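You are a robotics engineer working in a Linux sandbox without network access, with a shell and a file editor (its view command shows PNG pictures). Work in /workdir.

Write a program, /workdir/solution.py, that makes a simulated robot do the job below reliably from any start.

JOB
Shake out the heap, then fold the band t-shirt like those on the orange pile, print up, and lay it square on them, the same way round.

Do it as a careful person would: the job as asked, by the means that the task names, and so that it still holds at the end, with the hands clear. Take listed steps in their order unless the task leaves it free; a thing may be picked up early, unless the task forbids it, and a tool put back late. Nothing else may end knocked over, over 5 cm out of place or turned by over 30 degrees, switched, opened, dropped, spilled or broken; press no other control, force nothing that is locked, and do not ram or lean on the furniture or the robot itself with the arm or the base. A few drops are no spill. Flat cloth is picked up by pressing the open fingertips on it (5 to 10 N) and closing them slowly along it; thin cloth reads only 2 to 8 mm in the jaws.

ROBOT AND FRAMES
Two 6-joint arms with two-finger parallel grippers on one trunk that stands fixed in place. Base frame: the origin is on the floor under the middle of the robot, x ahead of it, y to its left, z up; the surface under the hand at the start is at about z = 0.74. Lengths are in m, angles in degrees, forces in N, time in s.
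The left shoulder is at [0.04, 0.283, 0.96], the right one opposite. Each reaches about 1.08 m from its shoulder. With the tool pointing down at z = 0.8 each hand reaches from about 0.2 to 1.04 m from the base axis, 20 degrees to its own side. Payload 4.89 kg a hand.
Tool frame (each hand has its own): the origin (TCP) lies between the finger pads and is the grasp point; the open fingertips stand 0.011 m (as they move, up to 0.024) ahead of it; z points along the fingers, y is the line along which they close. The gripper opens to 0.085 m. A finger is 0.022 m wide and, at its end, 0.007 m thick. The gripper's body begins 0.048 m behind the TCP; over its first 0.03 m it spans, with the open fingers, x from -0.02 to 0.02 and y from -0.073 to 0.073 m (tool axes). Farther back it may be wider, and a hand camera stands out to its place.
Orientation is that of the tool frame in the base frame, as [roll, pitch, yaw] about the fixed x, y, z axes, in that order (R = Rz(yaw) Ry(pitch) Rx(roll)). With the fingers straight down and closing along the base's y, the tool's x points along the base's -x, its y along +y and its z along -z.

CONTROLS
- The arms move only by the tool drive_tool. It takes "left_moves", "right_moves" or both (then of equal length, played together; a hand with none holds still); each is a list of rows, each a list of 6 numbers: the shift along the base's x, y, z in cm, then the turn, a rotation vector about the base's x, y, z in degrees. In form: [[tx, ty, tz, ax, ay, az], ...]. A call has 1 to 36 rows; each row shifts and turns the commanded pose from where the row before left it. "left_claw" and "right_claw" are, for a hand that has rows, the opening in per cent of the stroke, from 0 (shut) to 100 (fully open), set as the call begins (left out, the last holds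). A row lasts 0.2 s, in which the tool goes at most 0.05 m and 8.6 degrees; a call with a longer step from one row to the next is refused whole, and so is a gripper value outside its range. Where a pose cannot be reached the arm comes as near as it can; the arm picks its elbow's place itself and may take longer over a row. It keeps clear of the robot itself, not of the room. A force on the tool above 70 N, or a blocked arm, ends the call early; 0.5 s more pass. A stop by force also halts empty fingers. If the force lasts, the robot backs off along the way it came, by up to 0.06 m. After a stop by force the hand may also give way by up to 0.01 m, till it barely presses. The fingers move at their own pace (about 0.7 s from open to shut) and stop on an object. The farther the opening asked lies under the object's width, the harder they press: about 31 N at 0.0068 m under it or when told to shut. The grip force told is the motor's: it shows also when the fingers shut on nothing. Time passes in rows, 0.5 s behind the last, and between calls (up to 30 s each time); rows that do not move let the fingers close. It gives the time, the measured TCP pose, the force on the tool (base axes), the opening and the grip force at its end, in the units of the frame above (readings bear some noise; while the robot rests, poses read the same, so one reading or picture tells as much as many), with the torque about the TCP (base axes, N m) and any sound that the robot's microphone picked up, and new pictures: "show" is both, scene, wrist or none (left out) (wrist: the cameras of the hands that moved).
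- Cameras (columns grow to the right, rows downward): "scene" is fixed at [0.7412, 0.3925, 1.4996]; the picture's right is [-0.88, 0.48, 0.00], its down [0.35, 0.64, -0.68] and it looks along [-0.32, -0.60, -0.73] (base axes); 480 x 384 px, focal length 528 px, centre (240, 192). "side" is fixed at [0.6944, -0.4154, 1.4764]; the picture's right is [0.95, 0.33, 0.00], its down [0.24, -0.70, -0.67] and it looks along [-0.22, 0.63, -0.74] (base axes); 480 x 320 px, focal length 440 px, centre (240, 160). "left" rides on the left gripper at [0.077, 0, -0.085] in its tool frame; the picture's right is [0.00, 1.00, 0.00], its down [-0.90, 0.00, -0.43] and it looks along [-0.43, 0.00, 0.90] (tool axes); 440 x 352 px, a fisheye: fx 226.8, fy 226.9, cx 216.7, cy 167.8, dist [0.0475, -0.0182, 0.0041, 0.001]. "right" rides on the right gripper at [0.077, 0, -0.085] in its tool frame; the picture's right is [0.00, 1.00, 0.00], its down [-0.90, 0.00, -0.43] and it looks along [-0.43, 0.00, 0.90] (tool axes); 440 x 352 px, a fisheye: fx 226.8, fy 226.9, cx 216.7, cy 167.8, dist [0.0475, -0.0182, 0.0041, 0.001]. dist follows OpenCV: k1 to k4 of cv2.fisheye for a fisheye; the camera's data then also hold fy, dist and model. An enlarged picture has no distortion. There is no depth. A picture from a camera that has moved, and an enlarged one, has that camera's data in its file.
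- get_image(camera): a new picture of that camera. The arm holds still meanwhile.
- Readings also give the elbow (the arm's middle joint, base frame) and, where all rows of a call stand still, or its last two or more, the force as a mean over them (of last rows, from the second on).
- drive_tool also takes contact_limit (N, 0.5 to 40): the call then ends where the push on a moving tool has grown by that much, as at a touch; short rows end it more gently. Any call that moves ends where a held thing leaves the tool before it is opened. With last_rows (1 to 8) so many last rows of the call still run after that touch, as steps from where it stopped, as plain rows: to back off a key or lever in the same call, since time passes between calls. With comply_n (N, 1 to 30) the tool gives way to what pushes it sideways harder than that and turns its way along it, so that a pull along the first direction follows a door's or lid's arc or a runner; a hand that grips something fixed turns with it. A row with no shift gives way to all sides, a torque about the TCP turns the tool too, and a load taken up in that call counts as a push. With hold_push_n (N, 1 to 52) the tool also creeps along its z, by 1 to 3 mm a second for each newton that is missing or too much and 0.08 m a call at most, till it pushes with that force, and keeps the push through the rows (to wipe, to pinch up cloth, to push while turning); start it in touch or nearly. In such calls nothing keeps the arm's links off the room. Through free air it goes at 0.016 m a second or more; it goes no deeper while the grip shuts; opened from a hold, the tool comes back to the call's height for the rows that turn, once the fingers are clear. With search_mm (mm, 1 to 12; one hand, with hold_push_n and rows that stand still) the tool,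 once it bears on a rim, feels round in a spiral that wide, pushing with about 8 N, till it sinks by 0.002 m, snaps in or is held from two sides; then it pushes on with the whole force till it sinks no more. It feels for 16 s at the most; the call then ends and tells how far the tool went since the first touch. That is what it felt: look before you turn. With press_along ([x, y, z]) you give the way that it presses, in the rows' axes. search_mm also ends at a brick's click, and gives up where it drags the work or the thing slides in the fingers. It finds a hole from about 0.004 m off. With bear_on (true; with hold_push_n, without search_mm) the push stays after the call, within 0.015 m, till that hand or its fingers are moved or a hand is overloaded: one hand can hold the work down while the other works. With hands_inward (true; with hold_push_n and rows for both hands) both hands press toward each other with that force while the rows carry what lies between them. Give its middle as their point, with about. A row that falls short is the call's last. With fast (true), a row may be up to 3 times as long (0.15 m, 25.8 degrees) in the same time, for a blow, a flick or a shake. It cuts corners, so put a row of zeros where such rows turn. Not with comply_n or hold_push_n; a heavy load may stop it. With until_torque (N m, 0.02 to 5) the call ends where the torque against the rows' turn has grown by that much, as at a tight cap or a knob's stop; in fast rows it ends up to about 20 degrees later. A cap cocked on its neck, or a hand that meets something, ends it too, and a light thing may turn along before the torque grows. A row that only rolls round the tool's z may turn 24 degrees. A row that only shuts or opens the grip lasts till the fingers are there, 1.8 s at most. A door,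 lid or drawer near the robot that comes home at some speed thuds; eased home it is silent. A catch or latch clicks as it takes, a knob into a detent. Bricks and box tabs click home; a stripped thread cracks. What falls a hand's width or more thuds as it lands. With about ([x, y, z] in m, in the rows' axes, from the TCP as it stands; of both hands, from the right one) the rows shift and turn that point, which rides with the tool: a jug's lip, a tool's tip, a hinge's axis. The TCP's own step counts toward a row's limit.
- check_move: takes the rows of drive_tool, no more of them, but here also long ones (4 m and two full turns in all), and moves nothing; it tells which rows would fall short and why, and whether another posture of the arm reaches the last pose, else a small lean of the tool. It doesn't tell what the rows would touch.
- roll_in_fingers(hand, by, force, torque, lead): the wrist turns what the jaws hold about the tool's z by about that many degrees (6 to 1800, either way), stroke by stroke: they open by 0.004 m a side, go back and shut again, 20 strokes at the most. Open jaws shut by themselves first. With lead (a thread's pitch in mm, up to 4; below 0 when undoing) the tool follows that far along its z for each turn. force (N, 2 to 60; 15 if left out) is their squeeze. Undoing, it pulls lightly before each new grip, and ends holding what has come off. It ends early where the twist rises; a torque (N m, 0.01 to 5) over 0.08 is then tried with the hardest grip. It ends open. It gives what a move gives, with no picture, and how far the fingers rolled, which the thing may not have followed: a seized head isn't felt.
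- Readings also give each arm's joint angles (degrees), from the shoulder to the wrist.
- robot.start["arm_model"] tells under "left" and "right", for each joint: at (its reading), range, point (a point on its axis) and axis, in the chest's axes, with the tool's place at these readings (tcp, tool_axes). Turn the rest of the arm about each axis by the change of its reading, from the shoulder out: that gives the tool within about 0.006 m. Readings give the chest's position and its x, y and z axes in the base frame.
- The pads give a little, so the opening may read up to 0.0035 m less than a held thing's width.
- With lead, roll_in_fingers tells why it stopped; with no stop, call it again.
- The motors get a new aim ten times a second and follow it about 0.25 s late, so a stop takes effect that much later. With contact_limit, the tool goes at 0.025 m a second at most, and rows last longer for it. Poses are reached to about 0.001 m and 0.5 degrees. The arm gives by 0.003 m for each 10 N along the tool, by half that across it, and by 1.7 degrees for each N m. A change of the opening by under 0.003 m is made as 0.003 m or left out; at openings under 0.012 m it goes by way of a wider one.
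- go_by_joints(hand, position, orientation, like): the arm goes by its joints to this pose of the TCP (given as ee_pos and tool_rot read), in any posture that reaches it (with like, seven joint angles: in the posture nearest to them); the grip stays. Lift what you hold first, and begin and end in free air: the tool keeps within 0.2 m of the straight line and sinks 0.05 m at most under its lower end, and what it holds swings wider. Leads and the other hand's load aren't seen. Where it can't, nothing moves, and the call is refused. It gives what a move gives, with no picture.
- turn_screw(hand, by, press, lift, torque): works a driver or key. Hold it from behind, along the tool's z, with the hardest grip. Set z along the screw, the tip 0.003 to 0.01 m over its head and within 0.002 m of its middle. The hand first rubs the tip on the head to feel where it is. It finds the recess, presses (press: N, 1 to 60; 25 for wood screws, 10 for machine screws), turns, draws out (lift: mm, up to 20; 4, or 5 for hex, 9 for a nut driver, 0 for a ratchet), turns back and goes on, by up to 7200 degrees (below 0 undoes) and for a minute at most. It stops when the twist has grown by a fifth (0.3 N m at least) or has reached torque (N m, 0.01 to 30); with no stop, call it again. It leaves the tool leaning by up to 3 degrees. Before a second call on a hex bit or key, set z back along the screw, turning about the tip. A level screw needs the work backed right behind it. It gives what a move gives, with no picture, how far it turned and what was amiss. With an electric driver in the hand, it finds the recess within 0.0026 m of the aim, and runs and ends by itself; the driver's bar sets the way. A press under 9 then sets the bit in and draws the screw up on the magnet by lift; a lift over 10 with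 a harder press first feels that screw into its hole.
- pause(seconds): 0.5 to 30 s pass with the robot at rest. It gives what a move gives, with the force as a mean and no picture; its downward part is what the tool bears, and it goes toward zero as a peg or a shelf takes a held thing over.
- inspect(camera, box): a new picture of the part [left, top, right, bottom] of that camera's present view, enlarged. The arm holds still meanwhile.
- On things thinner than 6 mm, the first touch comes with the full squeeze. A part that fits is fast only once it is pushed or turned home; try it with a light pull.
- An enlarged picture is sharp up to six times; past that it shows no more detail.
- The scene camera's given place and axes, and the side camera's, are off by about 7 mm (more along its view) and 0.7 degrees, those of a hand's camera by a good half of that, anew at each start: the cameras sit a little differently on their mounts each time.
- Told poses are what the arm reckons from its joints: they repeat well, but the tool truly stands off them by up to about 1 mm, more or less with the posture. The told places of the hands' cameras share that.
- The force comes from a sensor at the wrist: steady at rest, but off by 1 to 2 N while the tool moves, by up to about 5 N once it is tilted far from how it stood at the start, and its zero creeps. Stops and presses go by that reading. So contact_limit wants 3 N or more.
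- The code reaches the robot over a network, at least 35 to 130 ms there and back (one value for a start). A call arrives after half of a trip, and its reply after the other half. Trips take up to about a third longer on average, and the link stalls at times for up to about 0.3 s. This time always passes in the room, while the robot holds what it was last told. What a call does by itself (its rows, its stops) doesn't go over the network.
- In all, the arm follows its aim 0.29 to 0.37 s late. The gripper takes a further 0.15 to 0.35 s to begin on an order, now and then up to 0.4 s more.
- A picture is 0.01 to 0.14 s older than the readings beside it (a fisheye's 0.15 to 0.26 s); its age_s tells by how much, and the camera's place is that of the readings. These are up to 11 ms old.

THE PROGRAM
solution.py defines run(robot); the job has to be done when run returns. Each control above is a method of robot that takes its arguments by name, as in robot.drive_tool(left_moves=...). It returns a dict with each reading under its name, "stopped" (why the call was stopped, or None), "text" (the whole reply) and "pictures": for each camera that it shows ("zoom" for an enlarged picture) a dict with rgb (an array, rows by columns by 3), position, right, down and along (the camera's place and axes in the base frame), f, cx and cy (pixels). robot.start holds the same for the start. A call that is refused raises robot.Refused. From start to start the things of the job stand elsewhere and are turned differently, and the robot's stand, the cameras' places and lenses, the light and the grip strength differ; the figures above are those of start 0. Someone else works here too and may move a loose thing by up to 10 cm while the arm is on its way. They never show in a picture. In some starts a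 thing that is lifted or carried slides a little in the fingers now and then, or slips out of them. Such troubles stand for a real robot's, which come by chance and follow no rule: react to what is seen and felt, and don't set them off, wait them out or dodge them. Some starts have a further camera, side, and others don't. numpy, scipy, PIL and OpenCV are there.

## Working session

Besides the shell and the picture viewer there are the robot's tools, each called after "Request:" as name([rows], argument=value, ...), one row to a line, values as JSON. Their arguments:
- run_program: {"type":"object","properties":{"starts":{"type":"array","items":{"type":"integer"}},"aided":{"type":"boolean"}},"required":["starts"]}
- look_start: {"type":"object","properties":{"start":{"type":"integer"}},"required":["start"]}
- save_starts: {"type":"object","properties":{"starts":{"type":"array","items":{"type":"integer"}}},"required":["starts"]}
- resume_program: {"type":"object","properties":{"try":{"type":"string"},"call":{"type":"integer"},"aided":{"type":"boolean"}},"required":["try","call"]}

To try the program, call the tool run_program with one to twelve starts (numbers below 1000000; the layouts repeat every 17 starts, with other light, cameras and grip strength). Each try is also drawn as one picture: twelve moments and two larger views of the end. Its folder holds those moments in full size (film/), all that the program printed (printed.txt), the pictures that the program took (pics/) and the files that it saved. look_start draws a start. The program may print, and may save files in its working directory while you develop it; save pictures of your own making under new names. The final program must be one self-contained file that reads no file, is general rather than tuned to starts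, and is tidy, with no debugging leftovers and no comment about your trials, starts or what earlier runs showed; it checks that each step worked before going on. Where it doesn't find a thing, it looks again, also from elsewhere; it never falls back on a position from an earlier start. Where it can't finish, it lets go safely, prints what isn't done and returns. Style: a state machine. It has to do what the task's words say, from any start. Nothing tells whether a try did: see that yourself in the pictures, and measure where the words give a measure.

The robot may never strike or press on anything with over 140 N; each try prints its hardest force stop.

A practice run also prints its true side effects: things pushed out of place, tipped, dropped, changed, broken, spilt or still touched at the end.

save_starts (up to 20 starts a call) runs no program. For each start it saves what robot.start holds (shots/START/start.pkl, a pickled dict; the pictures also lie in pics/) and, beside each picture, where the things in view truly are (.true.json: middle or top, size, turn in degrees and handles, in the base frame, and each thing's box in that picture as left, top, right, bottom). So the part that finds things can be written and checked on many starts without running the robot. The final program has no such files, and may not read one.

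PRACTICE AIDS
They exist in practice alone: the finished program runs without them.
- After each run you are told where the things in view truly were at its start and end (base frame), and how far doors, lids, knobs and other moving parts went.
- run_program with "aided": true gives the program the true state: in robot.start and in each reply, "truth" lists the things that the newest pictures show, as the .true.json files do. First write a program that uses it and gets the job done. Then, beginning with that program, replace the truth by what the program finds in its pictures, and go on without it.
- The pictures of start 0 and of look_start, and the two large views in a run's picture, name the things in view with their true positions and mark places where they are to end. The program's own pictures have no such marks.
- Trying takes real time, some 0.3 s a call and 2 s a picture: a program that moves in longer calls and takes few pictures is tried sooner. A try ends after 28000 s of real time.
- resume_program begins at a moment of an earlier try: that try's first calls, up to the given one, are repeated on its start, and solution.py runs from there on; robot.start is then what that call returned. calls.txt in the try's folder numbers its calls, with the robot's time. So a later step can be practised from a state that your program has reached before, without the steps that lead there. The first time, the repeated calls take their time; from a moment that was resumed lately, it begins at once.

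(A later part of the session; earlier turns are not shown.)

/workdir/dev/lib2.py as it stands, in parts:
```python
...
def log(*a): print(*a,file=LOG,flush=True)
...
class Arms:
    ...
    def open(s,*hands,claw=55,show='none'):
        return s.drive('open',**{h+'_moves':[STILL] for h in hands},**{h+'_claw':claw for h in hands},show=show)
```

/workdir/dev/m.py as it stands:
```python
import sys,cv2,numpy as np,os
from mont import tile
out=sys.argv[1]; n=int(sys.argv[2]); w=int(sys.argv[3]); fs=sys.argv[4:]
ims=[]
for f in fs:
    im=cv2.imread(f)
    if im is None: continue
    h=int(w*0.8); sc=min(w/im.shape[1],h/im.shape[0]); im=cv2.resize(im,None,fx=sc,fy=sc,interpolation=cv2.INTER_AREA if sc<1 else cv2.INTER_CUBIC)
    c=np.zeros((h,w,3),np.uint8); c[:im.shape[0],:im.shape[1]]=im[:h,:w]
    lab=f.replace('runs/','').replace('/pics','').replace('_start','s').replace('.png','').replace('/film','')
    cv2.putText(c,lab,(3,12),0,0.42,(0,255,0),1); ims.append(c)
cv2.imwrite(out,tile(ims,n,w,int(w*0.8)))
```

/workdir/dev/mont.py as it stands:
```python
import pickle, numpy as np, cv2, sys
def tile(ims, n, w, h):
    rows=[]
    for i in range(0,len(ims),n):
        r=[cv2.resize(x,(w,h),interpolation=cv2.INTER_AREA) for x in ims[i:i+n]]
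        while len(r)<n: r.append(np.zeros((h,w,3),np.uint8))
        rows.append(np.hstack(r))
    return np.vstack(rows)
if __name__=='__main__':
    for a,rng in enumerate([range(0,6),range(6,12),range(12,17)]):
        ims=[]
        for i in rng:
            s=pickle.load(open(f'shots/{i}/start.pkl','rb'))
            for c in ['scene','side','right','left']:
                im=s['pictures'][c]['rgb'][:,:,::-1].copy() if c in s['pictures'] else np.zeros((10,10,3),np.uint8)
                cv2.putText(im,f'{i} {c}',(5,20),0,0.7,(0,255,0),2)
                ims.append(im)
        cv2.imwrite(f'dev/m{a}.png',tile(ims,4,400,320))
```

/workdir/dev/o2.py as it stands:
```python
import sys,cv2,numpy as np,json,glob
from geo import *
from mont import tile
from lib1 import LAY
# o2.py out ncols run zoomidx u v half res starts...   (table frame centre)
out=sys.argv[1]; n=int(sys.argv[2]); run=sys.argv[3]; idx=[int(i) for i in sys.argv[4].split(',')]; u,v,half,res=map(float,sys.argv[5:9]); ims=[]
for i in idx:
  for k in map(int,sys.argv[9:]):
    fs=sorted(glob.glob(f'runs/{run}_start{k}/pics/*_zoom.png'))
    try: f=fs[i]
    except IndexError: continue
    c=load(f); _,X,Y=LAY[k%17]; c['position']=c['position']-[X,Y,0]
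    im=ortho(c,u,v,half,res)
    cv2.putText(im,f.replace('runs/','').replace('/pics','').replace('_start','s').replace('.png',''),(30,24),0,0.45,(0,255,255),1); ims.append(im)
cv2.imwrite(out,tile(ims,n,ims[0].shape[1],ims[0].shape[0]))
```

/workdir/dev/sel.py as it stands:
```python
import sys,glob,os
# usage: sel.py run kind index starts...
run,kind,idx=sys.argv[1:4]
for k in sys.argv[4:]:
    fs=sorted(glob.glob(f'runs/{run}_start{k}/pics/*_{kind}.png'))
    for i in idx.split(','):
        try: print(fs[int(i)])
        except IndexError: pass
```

View /workdir/dev/v.png

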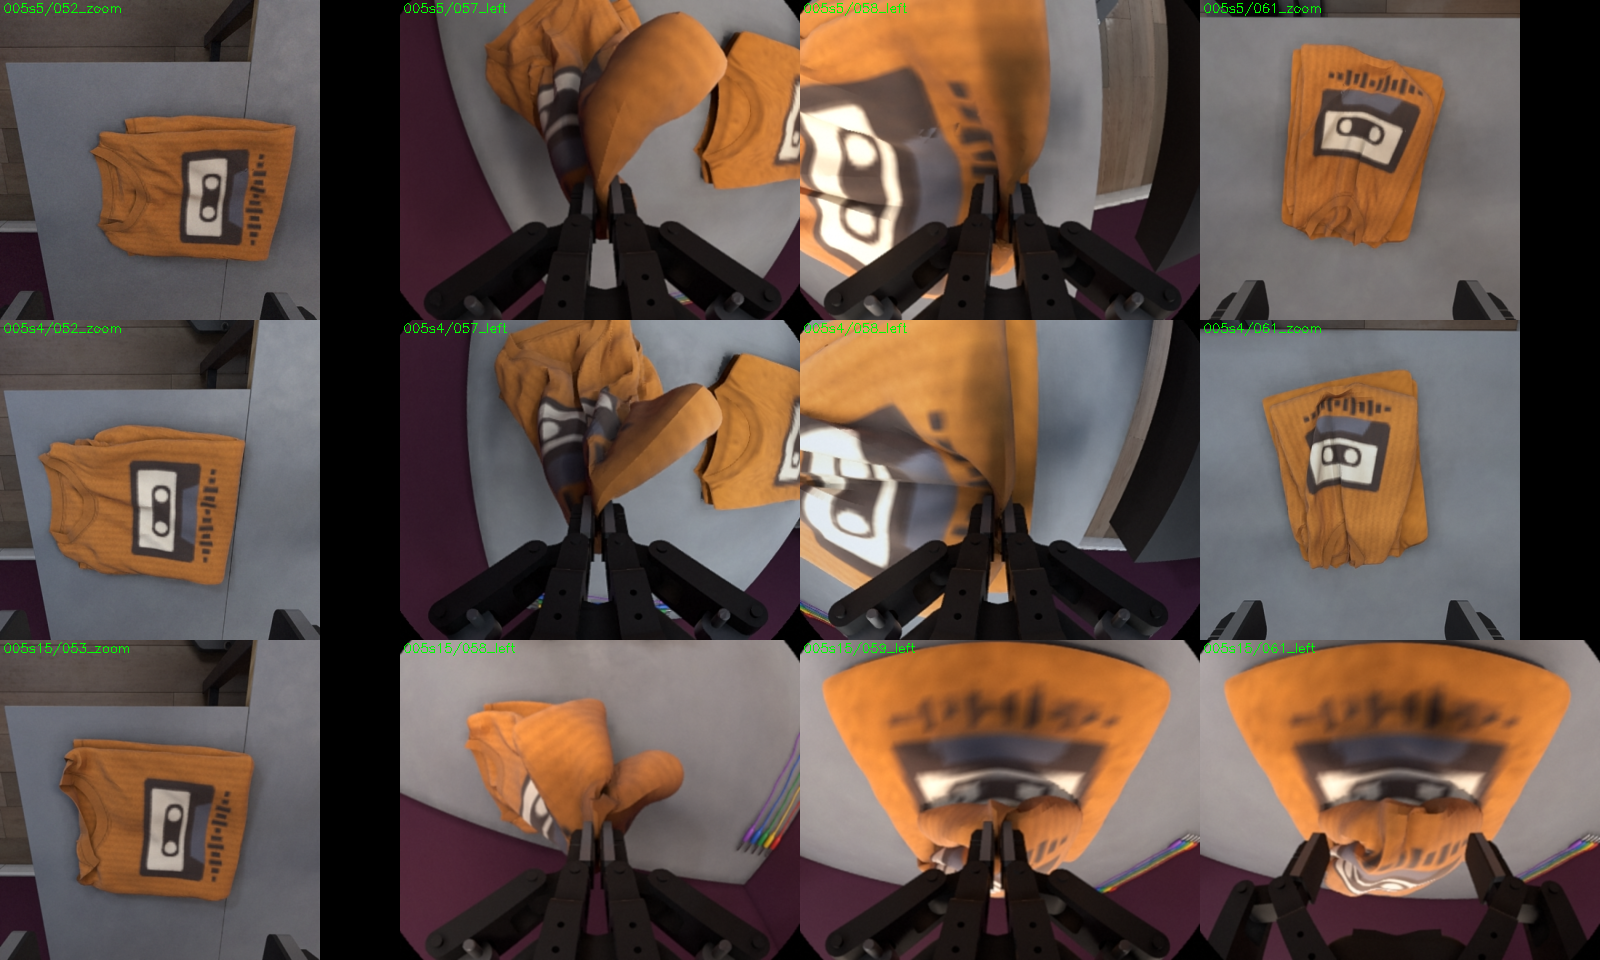

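```bash
cd /workdir; python3 dev/o2.py dev/v.png 4 005 2 0.2 -0.12 0.23 0.0012 0 4 15 7 2 5 10 3; python3 dev/m.py dev/m0.png 4 380 $(for k in 4 15 2; do python3 dev/sel.py 005 left -8,-7 $k;  python3 dev/sel.py 005 right -4,-3 $k; done); for k in 0 4 15 7 2 5 10 3; do grep -A12 '^far' runs/005_start$k/log.txt | grep -E "^far|pinch|close|down" | cut -c1-250| head -4; done
```

```text
far right shift 0 worst 0.9629166798891966
  pinch {'right': [0.752, 0.249, 0.741, -5.44, 25.0], 'left': [0.547, 0.257, 0.741, -5.44, 25.0]}
[34] down n4 clk 77.2 (+1.5) real 14 | l [0.5362, 0.2578, 0.7681] e2 F[1.0, -0.2, 3.5] op 0.0473 ff 0.1 | r [0.7424, 0.25, 0.7673] e1 F[-0.6, -0.7, -0.3] op 0.0473 ff 0.1 
[35] close n1 clk 80.7 (+3.5) real 107 | l [0.5364, 0.2568, 0.7699] e3 F[0.7, -1.0, 9.0] op 0.0048 ff 30.6 | r [0.7423, 0.2495, 0.7693] e3 F[-1.6, -1.4, 3.4] op 0.0036 ff 30.8 
far right shift 0 worst 0.9485822818767284
  pinch {'right': [0.761, 0.214, 0.741, -3.691, 15.0], 'left': [0.583, 0.231, 0.741, -3.691, 25.0]}
[34] down n4 clk 77.9 (+2.4) real 35 | l [0.5738, 0.2317, 0.7669] e0 F[0.1, -0.4, 1.6] op 0.0477 ff 0.4 | r [0.7553, 0.2138, 0.7655] e1 F[0.9, -0.2, 1.4] op 0.0477 ff 0.4 
[35] close n1 clk 81.5 (+3.6) real 90 | l [0.5738, 0.2315, 0.7687] e2 F[0.1, -0.2, 4.5] op 0.003 ff 23.7 | r [0.7551, 0.2133, 0.7677] e2 F[-0.2, -1.8, 6.1] op 0.0041 ff 23.7 
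far right shift 0 worst 0.9632526468455821
  pinch {'right': [0.769, 0.232, 0.741, -3.621, 20.0], 'left': [0.57, 0.243, 0.741, -3.621, 25.0]}
[34] down n4 clk 81.3 (+1.6) real 18 | l [0.5607, 0.2435, 0.7676] e1 F[-0.3, 1.1, 3.9] op 0.0473 ff 0.5 | r [0.7621, 0.2319, 0.7675] e1 F[0.0, -0.4, 1.4] op 0.0473 ff 0.5 
[35] close n1 clk 87.0 (+5.7) real 145 | l [0.5605, 0.2431, 0.77] e3 F[0.3, -0.3, 8.1] op 0.0053 ff 20.7 | r [0.7615, 0.2318, 0.7687] e2 F[-0.8, -1.4, 4.2] op 0.0036 ff 8.3 
far left shift 0 worst 0.9800726889347338
  pinch {'left': [0.77, 0.366, 0.741, -4.514, 0.0], 'right': [0.613, 0.389, 0.741, 5.486, 35.0]}
[34] down n4 clk 82.3 (+1.5) real 15 | l [0.7703, 0.3659, 0.7648] e1 F[0.4, 0.5, 2.0] op 0.0472 ff 0.0 | r [0.5999, 0.388, 0.767] e1 F[-0.5, -0.7, 2.2] op 0.0476 ff 0.5 
[35] close n1 clk 87.9 (+5.6) real 136 | l [0.7703, 0.3651, 0.7671] e3 F[0.5, 0.0, 6.2] op 0.0024 ff 6.9 | r [0.5998, 0.3879, 0.7682] e2 F[0.7, -0.8, 4.4] op 0.0028 ff 32.9 
far right shift 0 worst 0.9784610611710647
  pinch {'right': [0.82, 0.163, 0.741, -5.711, 20.0], 'left': [0.621, 0.194, 0.741, -5.711, 25.0]}
[34] down n4 clk 82.7 (+1.5) real 16 | l [0.6116, 0.1938, 0.7672] e1 F[1.0, -1.2, 0.2] op 0.0473 ff 0.2 | r [0.8124, 0.1634, 0.7675] e1 F[-0.2, -0.5, 3.8] op 0.0477 ff 0.6 
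[35] close n1 clk 85.8 (+3.1) real 93 | l [0.6111, 0.1933, 0.7688] e2 F[0.8, -1.9, 5.1] op 0.0067 ff 16.5 | r [0.8122, 0.1641, 0.7702] e4 F[0.7, -0.1, 7.5] op 0.0032 ff 25.6 
far right shift 0.09 worst 1.0023978478824682
  pinch {'right': [0.818, 0.113, 0.741, -2.291, 10.0], 'left': [0.646, 0.132, 0.741, -2.291, 25.0]}
[34] down n4 clk 84.2 (+1.5) real 18 | l [0.636, 0.1324, 0.768] e1 F[0.7, 1.3, 2.2] op 0.0471 ff 0.0 | r [0.8138, 0.1132, 0.766] e0 F[-0.4, -0.8, 1.1] op 0.0471 ff 0.0 
[35] close n1 clk 87.0 (+2.8) real 69 | l [0.6364, 0.1329, 0.77] e3 F[0.5, 2.1, 7.2] op 0.0036 ff 24.8 | r [0.8138, 0.1129, 0.7689] e3 F[-1.1, -1.6, 4.4] op 0.0044 ff 24.6 
far left shift 0 worst 1.013437517414292
  pinch {'left': [0.835, 0.368, 0.741, -9.462, 0.0], 'right': [0.665, 0.393, 0.741, 20.538, 35.0]}
[34] down n4 clk 85.6 (+1.5) real 14 | l [0.8346, 0.3676, 0.7658] e2 F[-1.6, 0.7, 4.2] op 0.0477 ff 0.7 | r [0.652, 0.3882, 0.768] e2 F[-0.2, -0.5, 3.4] op 0.0467 ff 0.2 
[35] close n1 clk 91.3 (+5.7) real 109 | l [0.8351, 0.3681, 0.768] e4 F[-1.4, 1.3, 7.8] op 0.004 ff 8.8 | r [0.6522, 0.3879, 0.769] e3 F[1.0, -2.5, 6.0] op 0.0032 ff 10.8 
far right shift 0 worst 1.0470276291740341
  pinch {'right': [0.892, 0.216, 0.741, 37.401, 35.0], 'left': [0.725, 0.232, 0.741, -8.83, 25.0]}
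[34] down n4 clk 80.9 (+1.8) real 21 | l [0.7153, 0.2334, 0.7677] e1 F[-0.8, 2.8, 3.9] op 0.0476 ff 0.4 | r [0.8808, 0.2073, 0.7677] e2 F[0.4, 1.8, 4.8] op 0.0476 ff 0.3 
[35] close n1 clk 86.6 (+5.7) real 164 | l [0.7155, 0.2341, 0.7696] e3 F[-1.1, 3.1, 7.2] op 0.0036 ff 19.6 | r [0.8804, 0.2071, 0.7695] e3 F[-0.7, -0.1, 6.9] op 0.0048 ff 5.2 
```

View /workdir/dev/v.png

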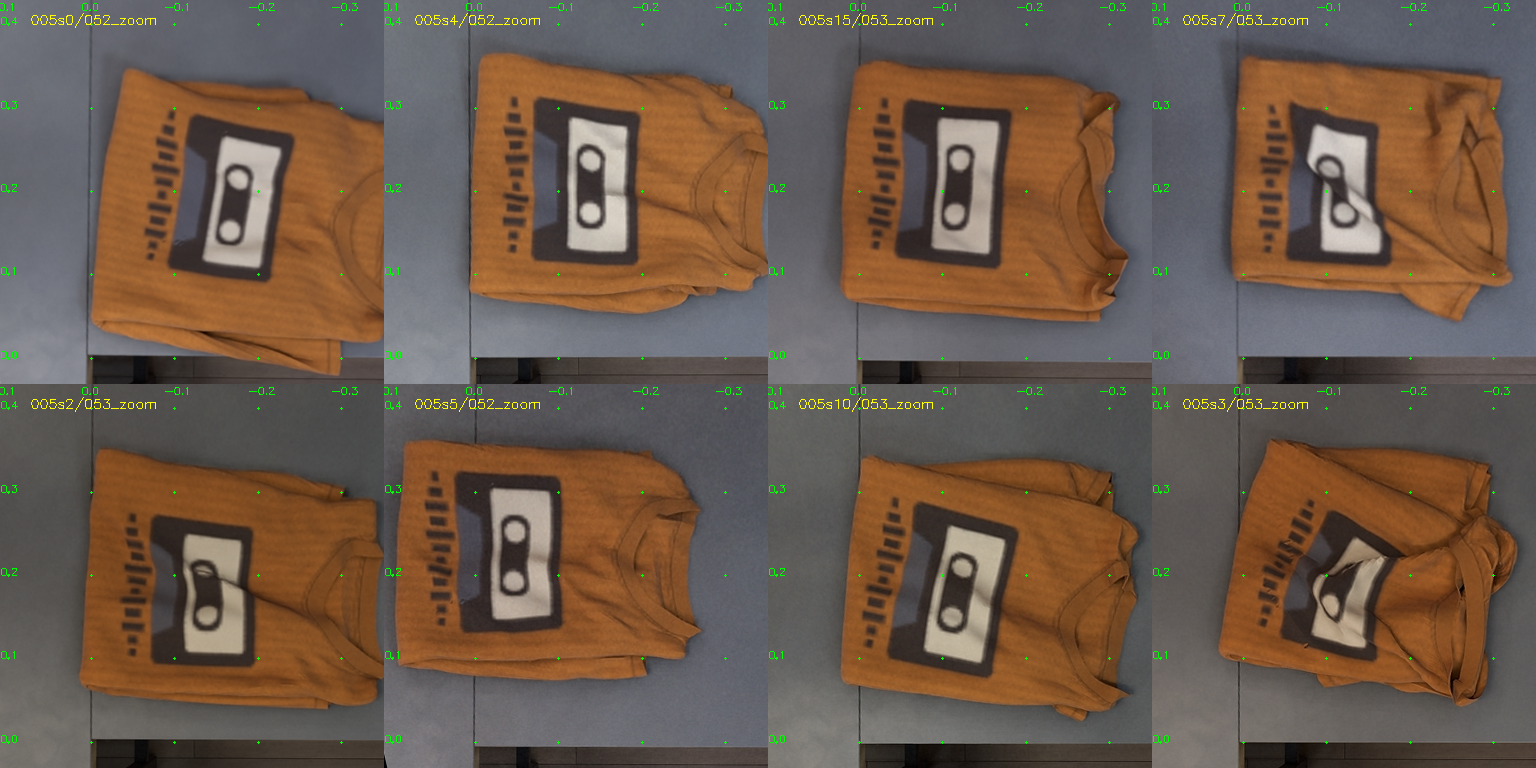

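View /workdir/dev/m0.png

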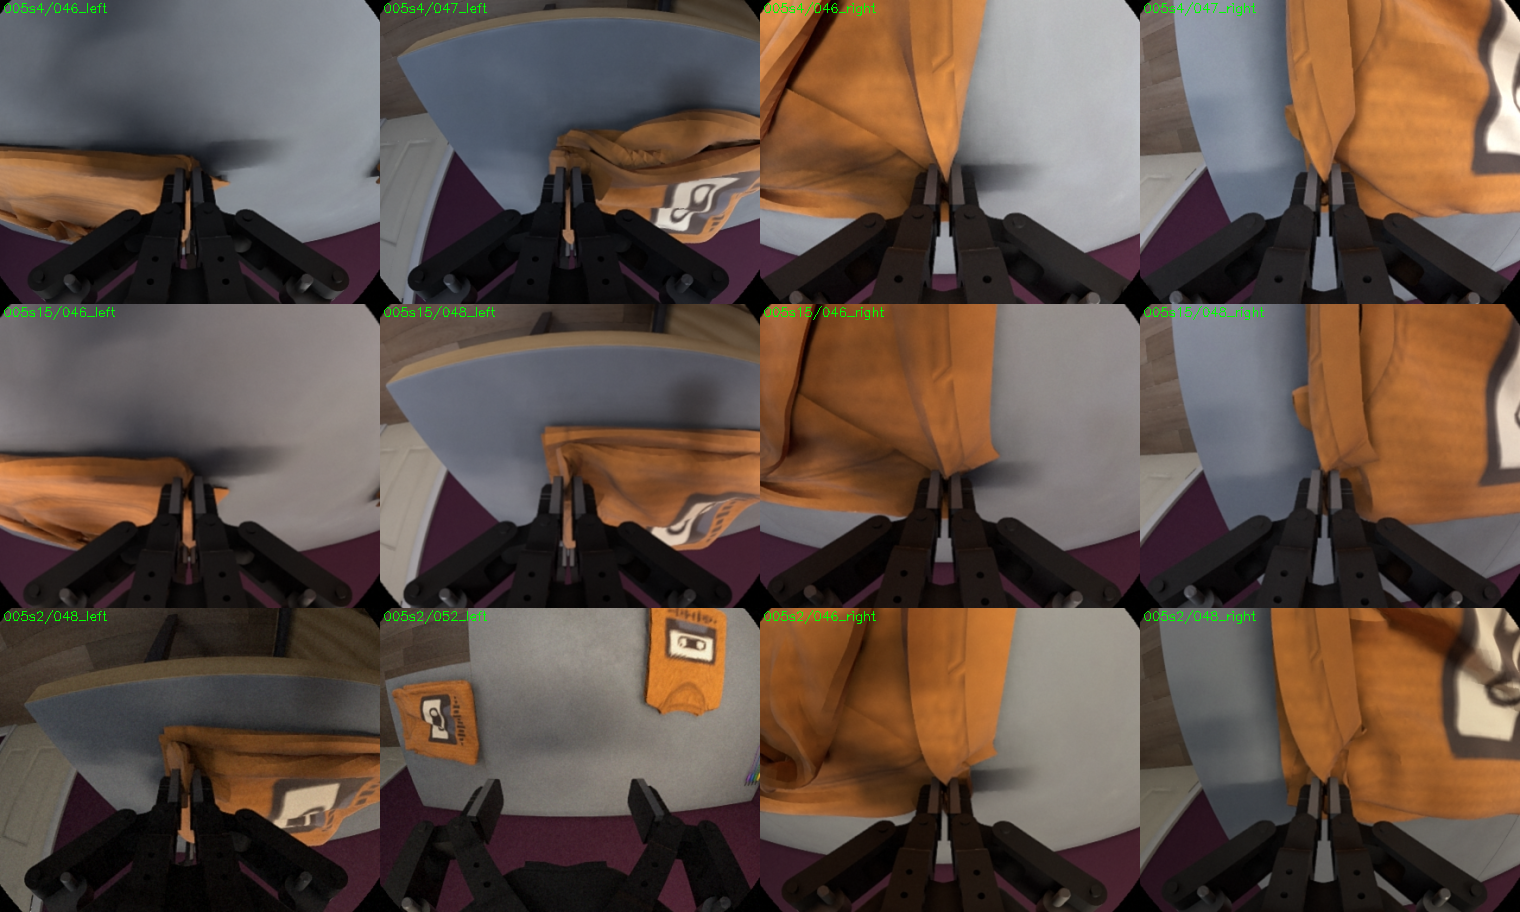

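```bash
cd /workdir; python3 - <<'E'
import re
for k in (0,4,13,9,15,7,2,5,8,10,12,3):
    L=open(f'runs/005_start{k}/log.txt').read().split('\n'); o=[]
    for i,l in enumerate(L):
        if re.match(r'\[\d+\] look',l):
            m=re.search(r"top_z': ([\d.]+).*open': ([\d.]+)",L[i+1]); o.append(m.groups() if m else None)
    print(k,o)
    print('    ',[ (re.search(r'\] (\w+)',l).group(1),re.findall(r'op ([\d.]+) ff ([\d.]+)',l)) for l in L if '] close' in l].__repr__().replace("'",'').replace('close, ',''))
    for l in L:
        if ('STOP' in l and 'stretch' not in l) or 'reach' in l or 'span' in l or 'left the' in l: print('      ',l[:140], '...',l[-130:] if len(l)>140 else '')
E
python3 dev/m.py dev/v.png 5 320 runs/005_start9/pics/{008_right,010_right,012_right,015_left,019_left}.png runs/005_start12/pics/{008_right,010_right,012_right,015_left,019_left}.png runs/005_start4/pics/{008_right,010_right,012_right,015_left,019_left}.png runs/005_start8/pics/{008_right,010_right,012_right,015_left,019_left}.png; ls runs/005_start12/pics | grep png | head -20
```

```text
0 [('0.807', '0.45'), ('0.777', '0.68'), ('0.781', '0.55'), ('0.79', '0.32'), ('0.838', '0.26')]
     [([(0.004, 6.8)]), ([(0.0063, 19.1)]), ([(0.0036, 30.7)]), ([(0.0023, 30.5), (0.0023, 31.0)]), ([(0.0048, 30.6), (0.0036, 30.8)]), ([(0.0063, 20.0)])]
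       span 0.8 ... 
       span 0.628498253545297 ... 
4 [('0.81', '0.48'), ('0.778', '0.73'), ('0.782', '0.5'), ('0.793', '0.26'), ('0.838', '0.23')]
     [([(0.0033, 24.0)]), ([(0.0044, 24.1)]), ([(0.0041, 23.6)]), ([(0.0022, 23.7), (0.003, 23.5)]), ([(0.003, 23.7), (0.0041, 23.7)]), ([(0.0044, 23.7)])]
       span 0.8 ... 
       span 0.64 ... 
       [45] lay n12 clk 107.0 (+3.1) real 81 | l [0.2991, 0.5092, 0.8179] e7 F[1.6, 0.6, 0.4] op 0.0041 ff 23.6 left hand out of reach, approached  ... f reach, approached as far as the arm can: row 12 (row 12: the arm would meet the robot's body; short by 0.006 m and 0.0 degrees) 
13 [('0.813', '0.46'), ('0.771', '0.78'), ('0.772', '0.59'), ('0.819', '0.36'), ('0.819', '0.31')]
     [([(0.0031, 41.1)]), ([(0.0031, 41.0)]), ([(0.0036, 40.9)]), ([(0.002, 40.8), (0.0, 30.1)]), ([(0.0039, 40.7), (0.0031, 17.2)]), ([(0.0028, 10.2)])]
       span 0.8 ... 
       span 0.64 ... 
       [36] fold3 n19 clk 85.2 (+3.5) real 77 | l [0.7673, 0.0856, 1.0291] e381 F[0.4, 0.4, -0.4] op 0.0039 ff 40.9 | r [0.4725, 0.1009, 1.026] e38 ... t of reach, approached as far as the arm can: row 10 (row 10: the arm would meet the other arm; short by 0.008 m and 0.0 degrees) 
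       [38] away n3 clk 89.0 (+0.9) real 2 | l [0.7692, 0.105, 1.0492] e110 F[1.2, -0.4, 0.0] op 0.0465 ff 0.1 | r [0.4725, 0.1062, 1.0291] e128 F[ ... out of reach, approached as far as the arm can: row 1 (row 1: the arm would meet the other arm; short by 0.024 m and 0.0 degrees) 
9 [('0.805', '0.26'), ('0.794', '0.54'), ('0.804', '0.45'), ('0.807', '0.25'), ('0.843', '0.21')]
     [([(0.0035, 7.7)]), ([(0.0084, 20.0)]), ([(0.0055, 14.3)]), ([(0.0, 17.0), (0.0059, 9.3)]), ([(0.0033, 21.0)]), ([(0.0035, 20.8)])]
       span 0.7410142532726637 ... 
       [18] side n10 clk 44.7 (+2.7) real 153 STOP stopped in row 10 (right hand): the force on the tool passed its limit at 70 N (the readings are ... 1.5] op 0.0048 ff 13.0 | r [0.5663, -0.331, 1.3121] e106 F[2.0, -0.6, -2.1] op 0.004 ff 10.8 stops so far: 1, the hardest at 70 N 
       span 0.6378972784322183 ... 
       [45] lay n14 clk 114.5 (+3.1) real 32 | l [0.3875, 0.55, 0.8782] e111 F[1.5, 0.4, 0.5] op 0.0033 ff 20.7 left hand out of reach, approached  ...  can: row 12 (row 12: the arm would meet the robot's body; short by 0.021 m and 1.0 degrees) stops so far: 1, the hardest at 70 N 
       [47] look n5 clk 117.6 (+1.6) real 6 | l [0.3876, 0.5499, 0.8793] e358 F[0.5, -0.4, 1.1] op 0.0851 ff 0.0 left hand out of reach, approached ... rm can: row 1 (row 1: the arm would meet the robot's body; short by 0.033 m and 4.0 degrees) stops so far: 1, the hardest at 70 N 
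15 [('0.804', '0.48'), ('0.781', '0.72'), ('0.773', '0.51'), ('0.793', '0.25'), ('0.858', '0.17')]
     [([(0.0056, 3.7)]), ([(0.0048, 21.1)]), ([(0.0041, 20.7)]), ([(0.0027, 21.0), (0.0032, 20.9)]), ([(0.0053, 20.7), (0.0036, 8.3)]), ([(0.0036, 20.8)])]
       span 0.8 ... 
       span 0.64 ... 
       [45] lay n15 clk 112.8 (+3.4) real 72 | l [0.3902, 0.5426, 0.8619] e88 F[1.5, 1.2, 0.3] op 0.0036 ff 20.8 left hand out of reach, approached ... f reach, approached as far as the arm can: row 13 (row 13: the arm would meet the robot's body; short by 0.017 m and 2.0 degrees) 
       [47] look n5 clk 116.0 (+1.7) real 4 | l [0.3902, 0.5423, 0.8632] e378 F[0.4, 0.8, 0.4] op 0.0852 ff 0.1 left hand out of reach, approached  ...  of reach, approached as far as the arm can: row 1 (row 1: the arm would meet the robot's body; short by 0.033 m and 6.0 degrees) 
7 [('0.812', '0.47'), ('0.78', '0.74'), ('0.789', '0.48'), ('0.801', '0.25'), ('0.853', '0.18')]
     [([(0.0032, 33.0)]), ([(0.004, 32.6)]), ([(0.0044, 33.5)]), ([(0.0036, 33.1), (0.0032, 14.3)]), ([(0.0024, 6.9), (0.0028, 32.9)]), ([(0.0052, 32.8)])]
       span 0.8 ... 
       span 0.64 ... 
2 [('0.806', '0.48'), ('0.776', '0.77'), ('0.779', '0.53'), ('0.786', '0.28'), ('0.85', '0.22')]
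     [([(0.0032, 25.6)]), ([(0.004, 5.4)]), ([(0.004, 26.1)]), ([(0.0023, 25.8), (0.0036, 25.5)]), ([(0.0067, 16.5), (0.0032, 25.6)]), ([(0.0036, 26.0)])]
       span 0.8 ... 
       span 0.6398785273042515 ... 
5 [('0.799', '0.46'), ('0.773', '0.71'), ('0.786', '0.48'), ('0.797', '0.27'), ('0.831', '0.23')]
     [([(0.004, 8.2)]), ([(0.0047, 25.3)]), ([(0.0032, 24.0)]), ([(0.0044, 7.5), (0.004, 14.8)]), ([(0.0036, 24.8), (0.0044, 24.6)]), ([(0.0072, 17.6)])]
       span 0.8 ... 
       span 0.6369164202298396 ... 
8 [('0.805', '0.23'), ('0.794', '0.75'), ('0.793', '0.52'), ('0.792', '0.27'), ('0.868', '0.19')]
     [([(0.0084, 4.4)]), ([(0.0048, 19.8)]), ([(0.0064, 7.7)]), ([(0.0032, 20.0), (0.004, 19.2)]), ([(0.0068, 7.5), (0.0068, 12.5)]), ([(0.0076, 15.2)])]
       span 0.8 ... 
       span 0.6246971950315813 ... 
10 [('0.807', '0.48'), ('0.777', '0.71'), ('0.776', '0.48'), ('0.794', '0.26'), ('0.838', '0.24')]
     [([(0.0032, 34.0)]), ([(0.0044, 33.3)]), ([(0.0036, 33.8)]), ([(0.004, 11.4), (0.0029, 16.7)]), ([(0.004, 8.8), (0.0032, 10.8)]), ([(0.0047, 33.6)])]
       span 0.8 ... 
       span 0.6391190173805437 ... 
12 [('0.808', '0.46'), ('0.82', '0.29'), ('0.805', '0.29'), ('0.805', '0.29'), ('0.828', '0.29')]
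     [([(0.003, 21.3)]), ([(0.008, 7.0)]), ([(0.0042, 20.7)]), ([(0.0, 11.4), (0.003, 20.6)]), ([(0.0878, 4.8)]), ([(0.0042, 7.4)])]
       span 0.7895759311402931 ... 
       span 0.6127182788352227 ... 
       [26] down n4 clk 64.8 (+1.3) real 25 STOP stopped in row 4 (left hand): the force on the tool passed its limit at 70 N (the readings are fro ... , 5.9] op 0.0475 ff 0.4 | r [0.4554, 0.2993, 0.7982] e35 F[-0.7, -0.5, 1.0] op 0.0471 ff 0.0 stops so far: 1, the hardest at 70 N 
       [28] fold2 n21 clk 72.0 (+1.3) real 42 | l [0.3095, 0.818, 0.7981] e689 F[20.5, -1.8, 42.2] op 0.0 ff 11.6 | r [0.4062, 0.3071, 0.7848] e278 ... : row 2 (row 2: joint 6 at its end (1 is at the shoulder); short by 0.032 m and 0.0 degrees) stops so far: 1, the hardest at 70 N 
       [30] look n8 clk 77.0 (+1.8) real 34 | l [0.3053, 0.8226, 0.8271] e624 F[-0.5, -0.2, 0.2] op 0.0851 ff 0.1 | r [0.4058, 0.2973, 0.8434] e550 ... : row 1 (row 1: joint 6 at its end (1 is at the shoulder); short by 0.008 m and 2.0 degrees) stops so far: 1, the hardest at 70 N 
       [35] fold3 n19 clk 90.6 (+1.7) real 5 STOP stopped in row 3 (left hand): the held thing left the tool; the commanded pose is now the measure ... e is now the measured one | l [0.6085, 0.5533, 0.8628] e624 F[0.2, -0.1, 0.3] op 0.0 ff 16.7 stops so far: 1, the hardest at 70 N 
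3 [('0.808', '0.51'), ('0.777', '0.72'), ('0.793', '0.48'), ('0.795', '0.25'), ('0.841', '0.24')]
     [([(0.0032, 19.9)]), ([(0.0041, 19.5)]), ([(0.0041, 19.4)]), ([(0.0036, 19.8), (0.0041, 3.4)]), ([(0.0036, 19.6), (0.0048, 5.2)]), ([(0.006, 14.5)])]
       span 0.8 ... 
       span 0.64 ... 
000_left.png
000_right.png
000_scene.png
000_side.png
001_left.png
001_right.png
008_left.png
008_right.png
009_right.png
012_right.png
015_left.png
015_right.png
020_left.png
021_left.png
024_left.png
027_left.png
027_right.png
027_scene.png
028_left.png
028_right.png[ WARN:0@0.042] global loadsave.cpp:275 findDecoder imread_('runs/005_start12/pics/010_right.png'): can't open/read file: check file path/integrity
[ WARN:0@0.054] global loadsave.cpp:275 findDecoder imread_('runs/005_start12/pics/019_left.png'): can't open/read file: check file path/integrity
[ WARN:0@0.059] global loadsave.cpp:275 findDecoder imread_('runs/005_start4/pics/010_right.png'): can't open/read file: check file path/integrity
[ WARN:0@0.065] global loadsave.cpp:275 findDecoder imread_('runs/005_start4/pics/015_left.png'): can't open/read file: check file path/integrity
```

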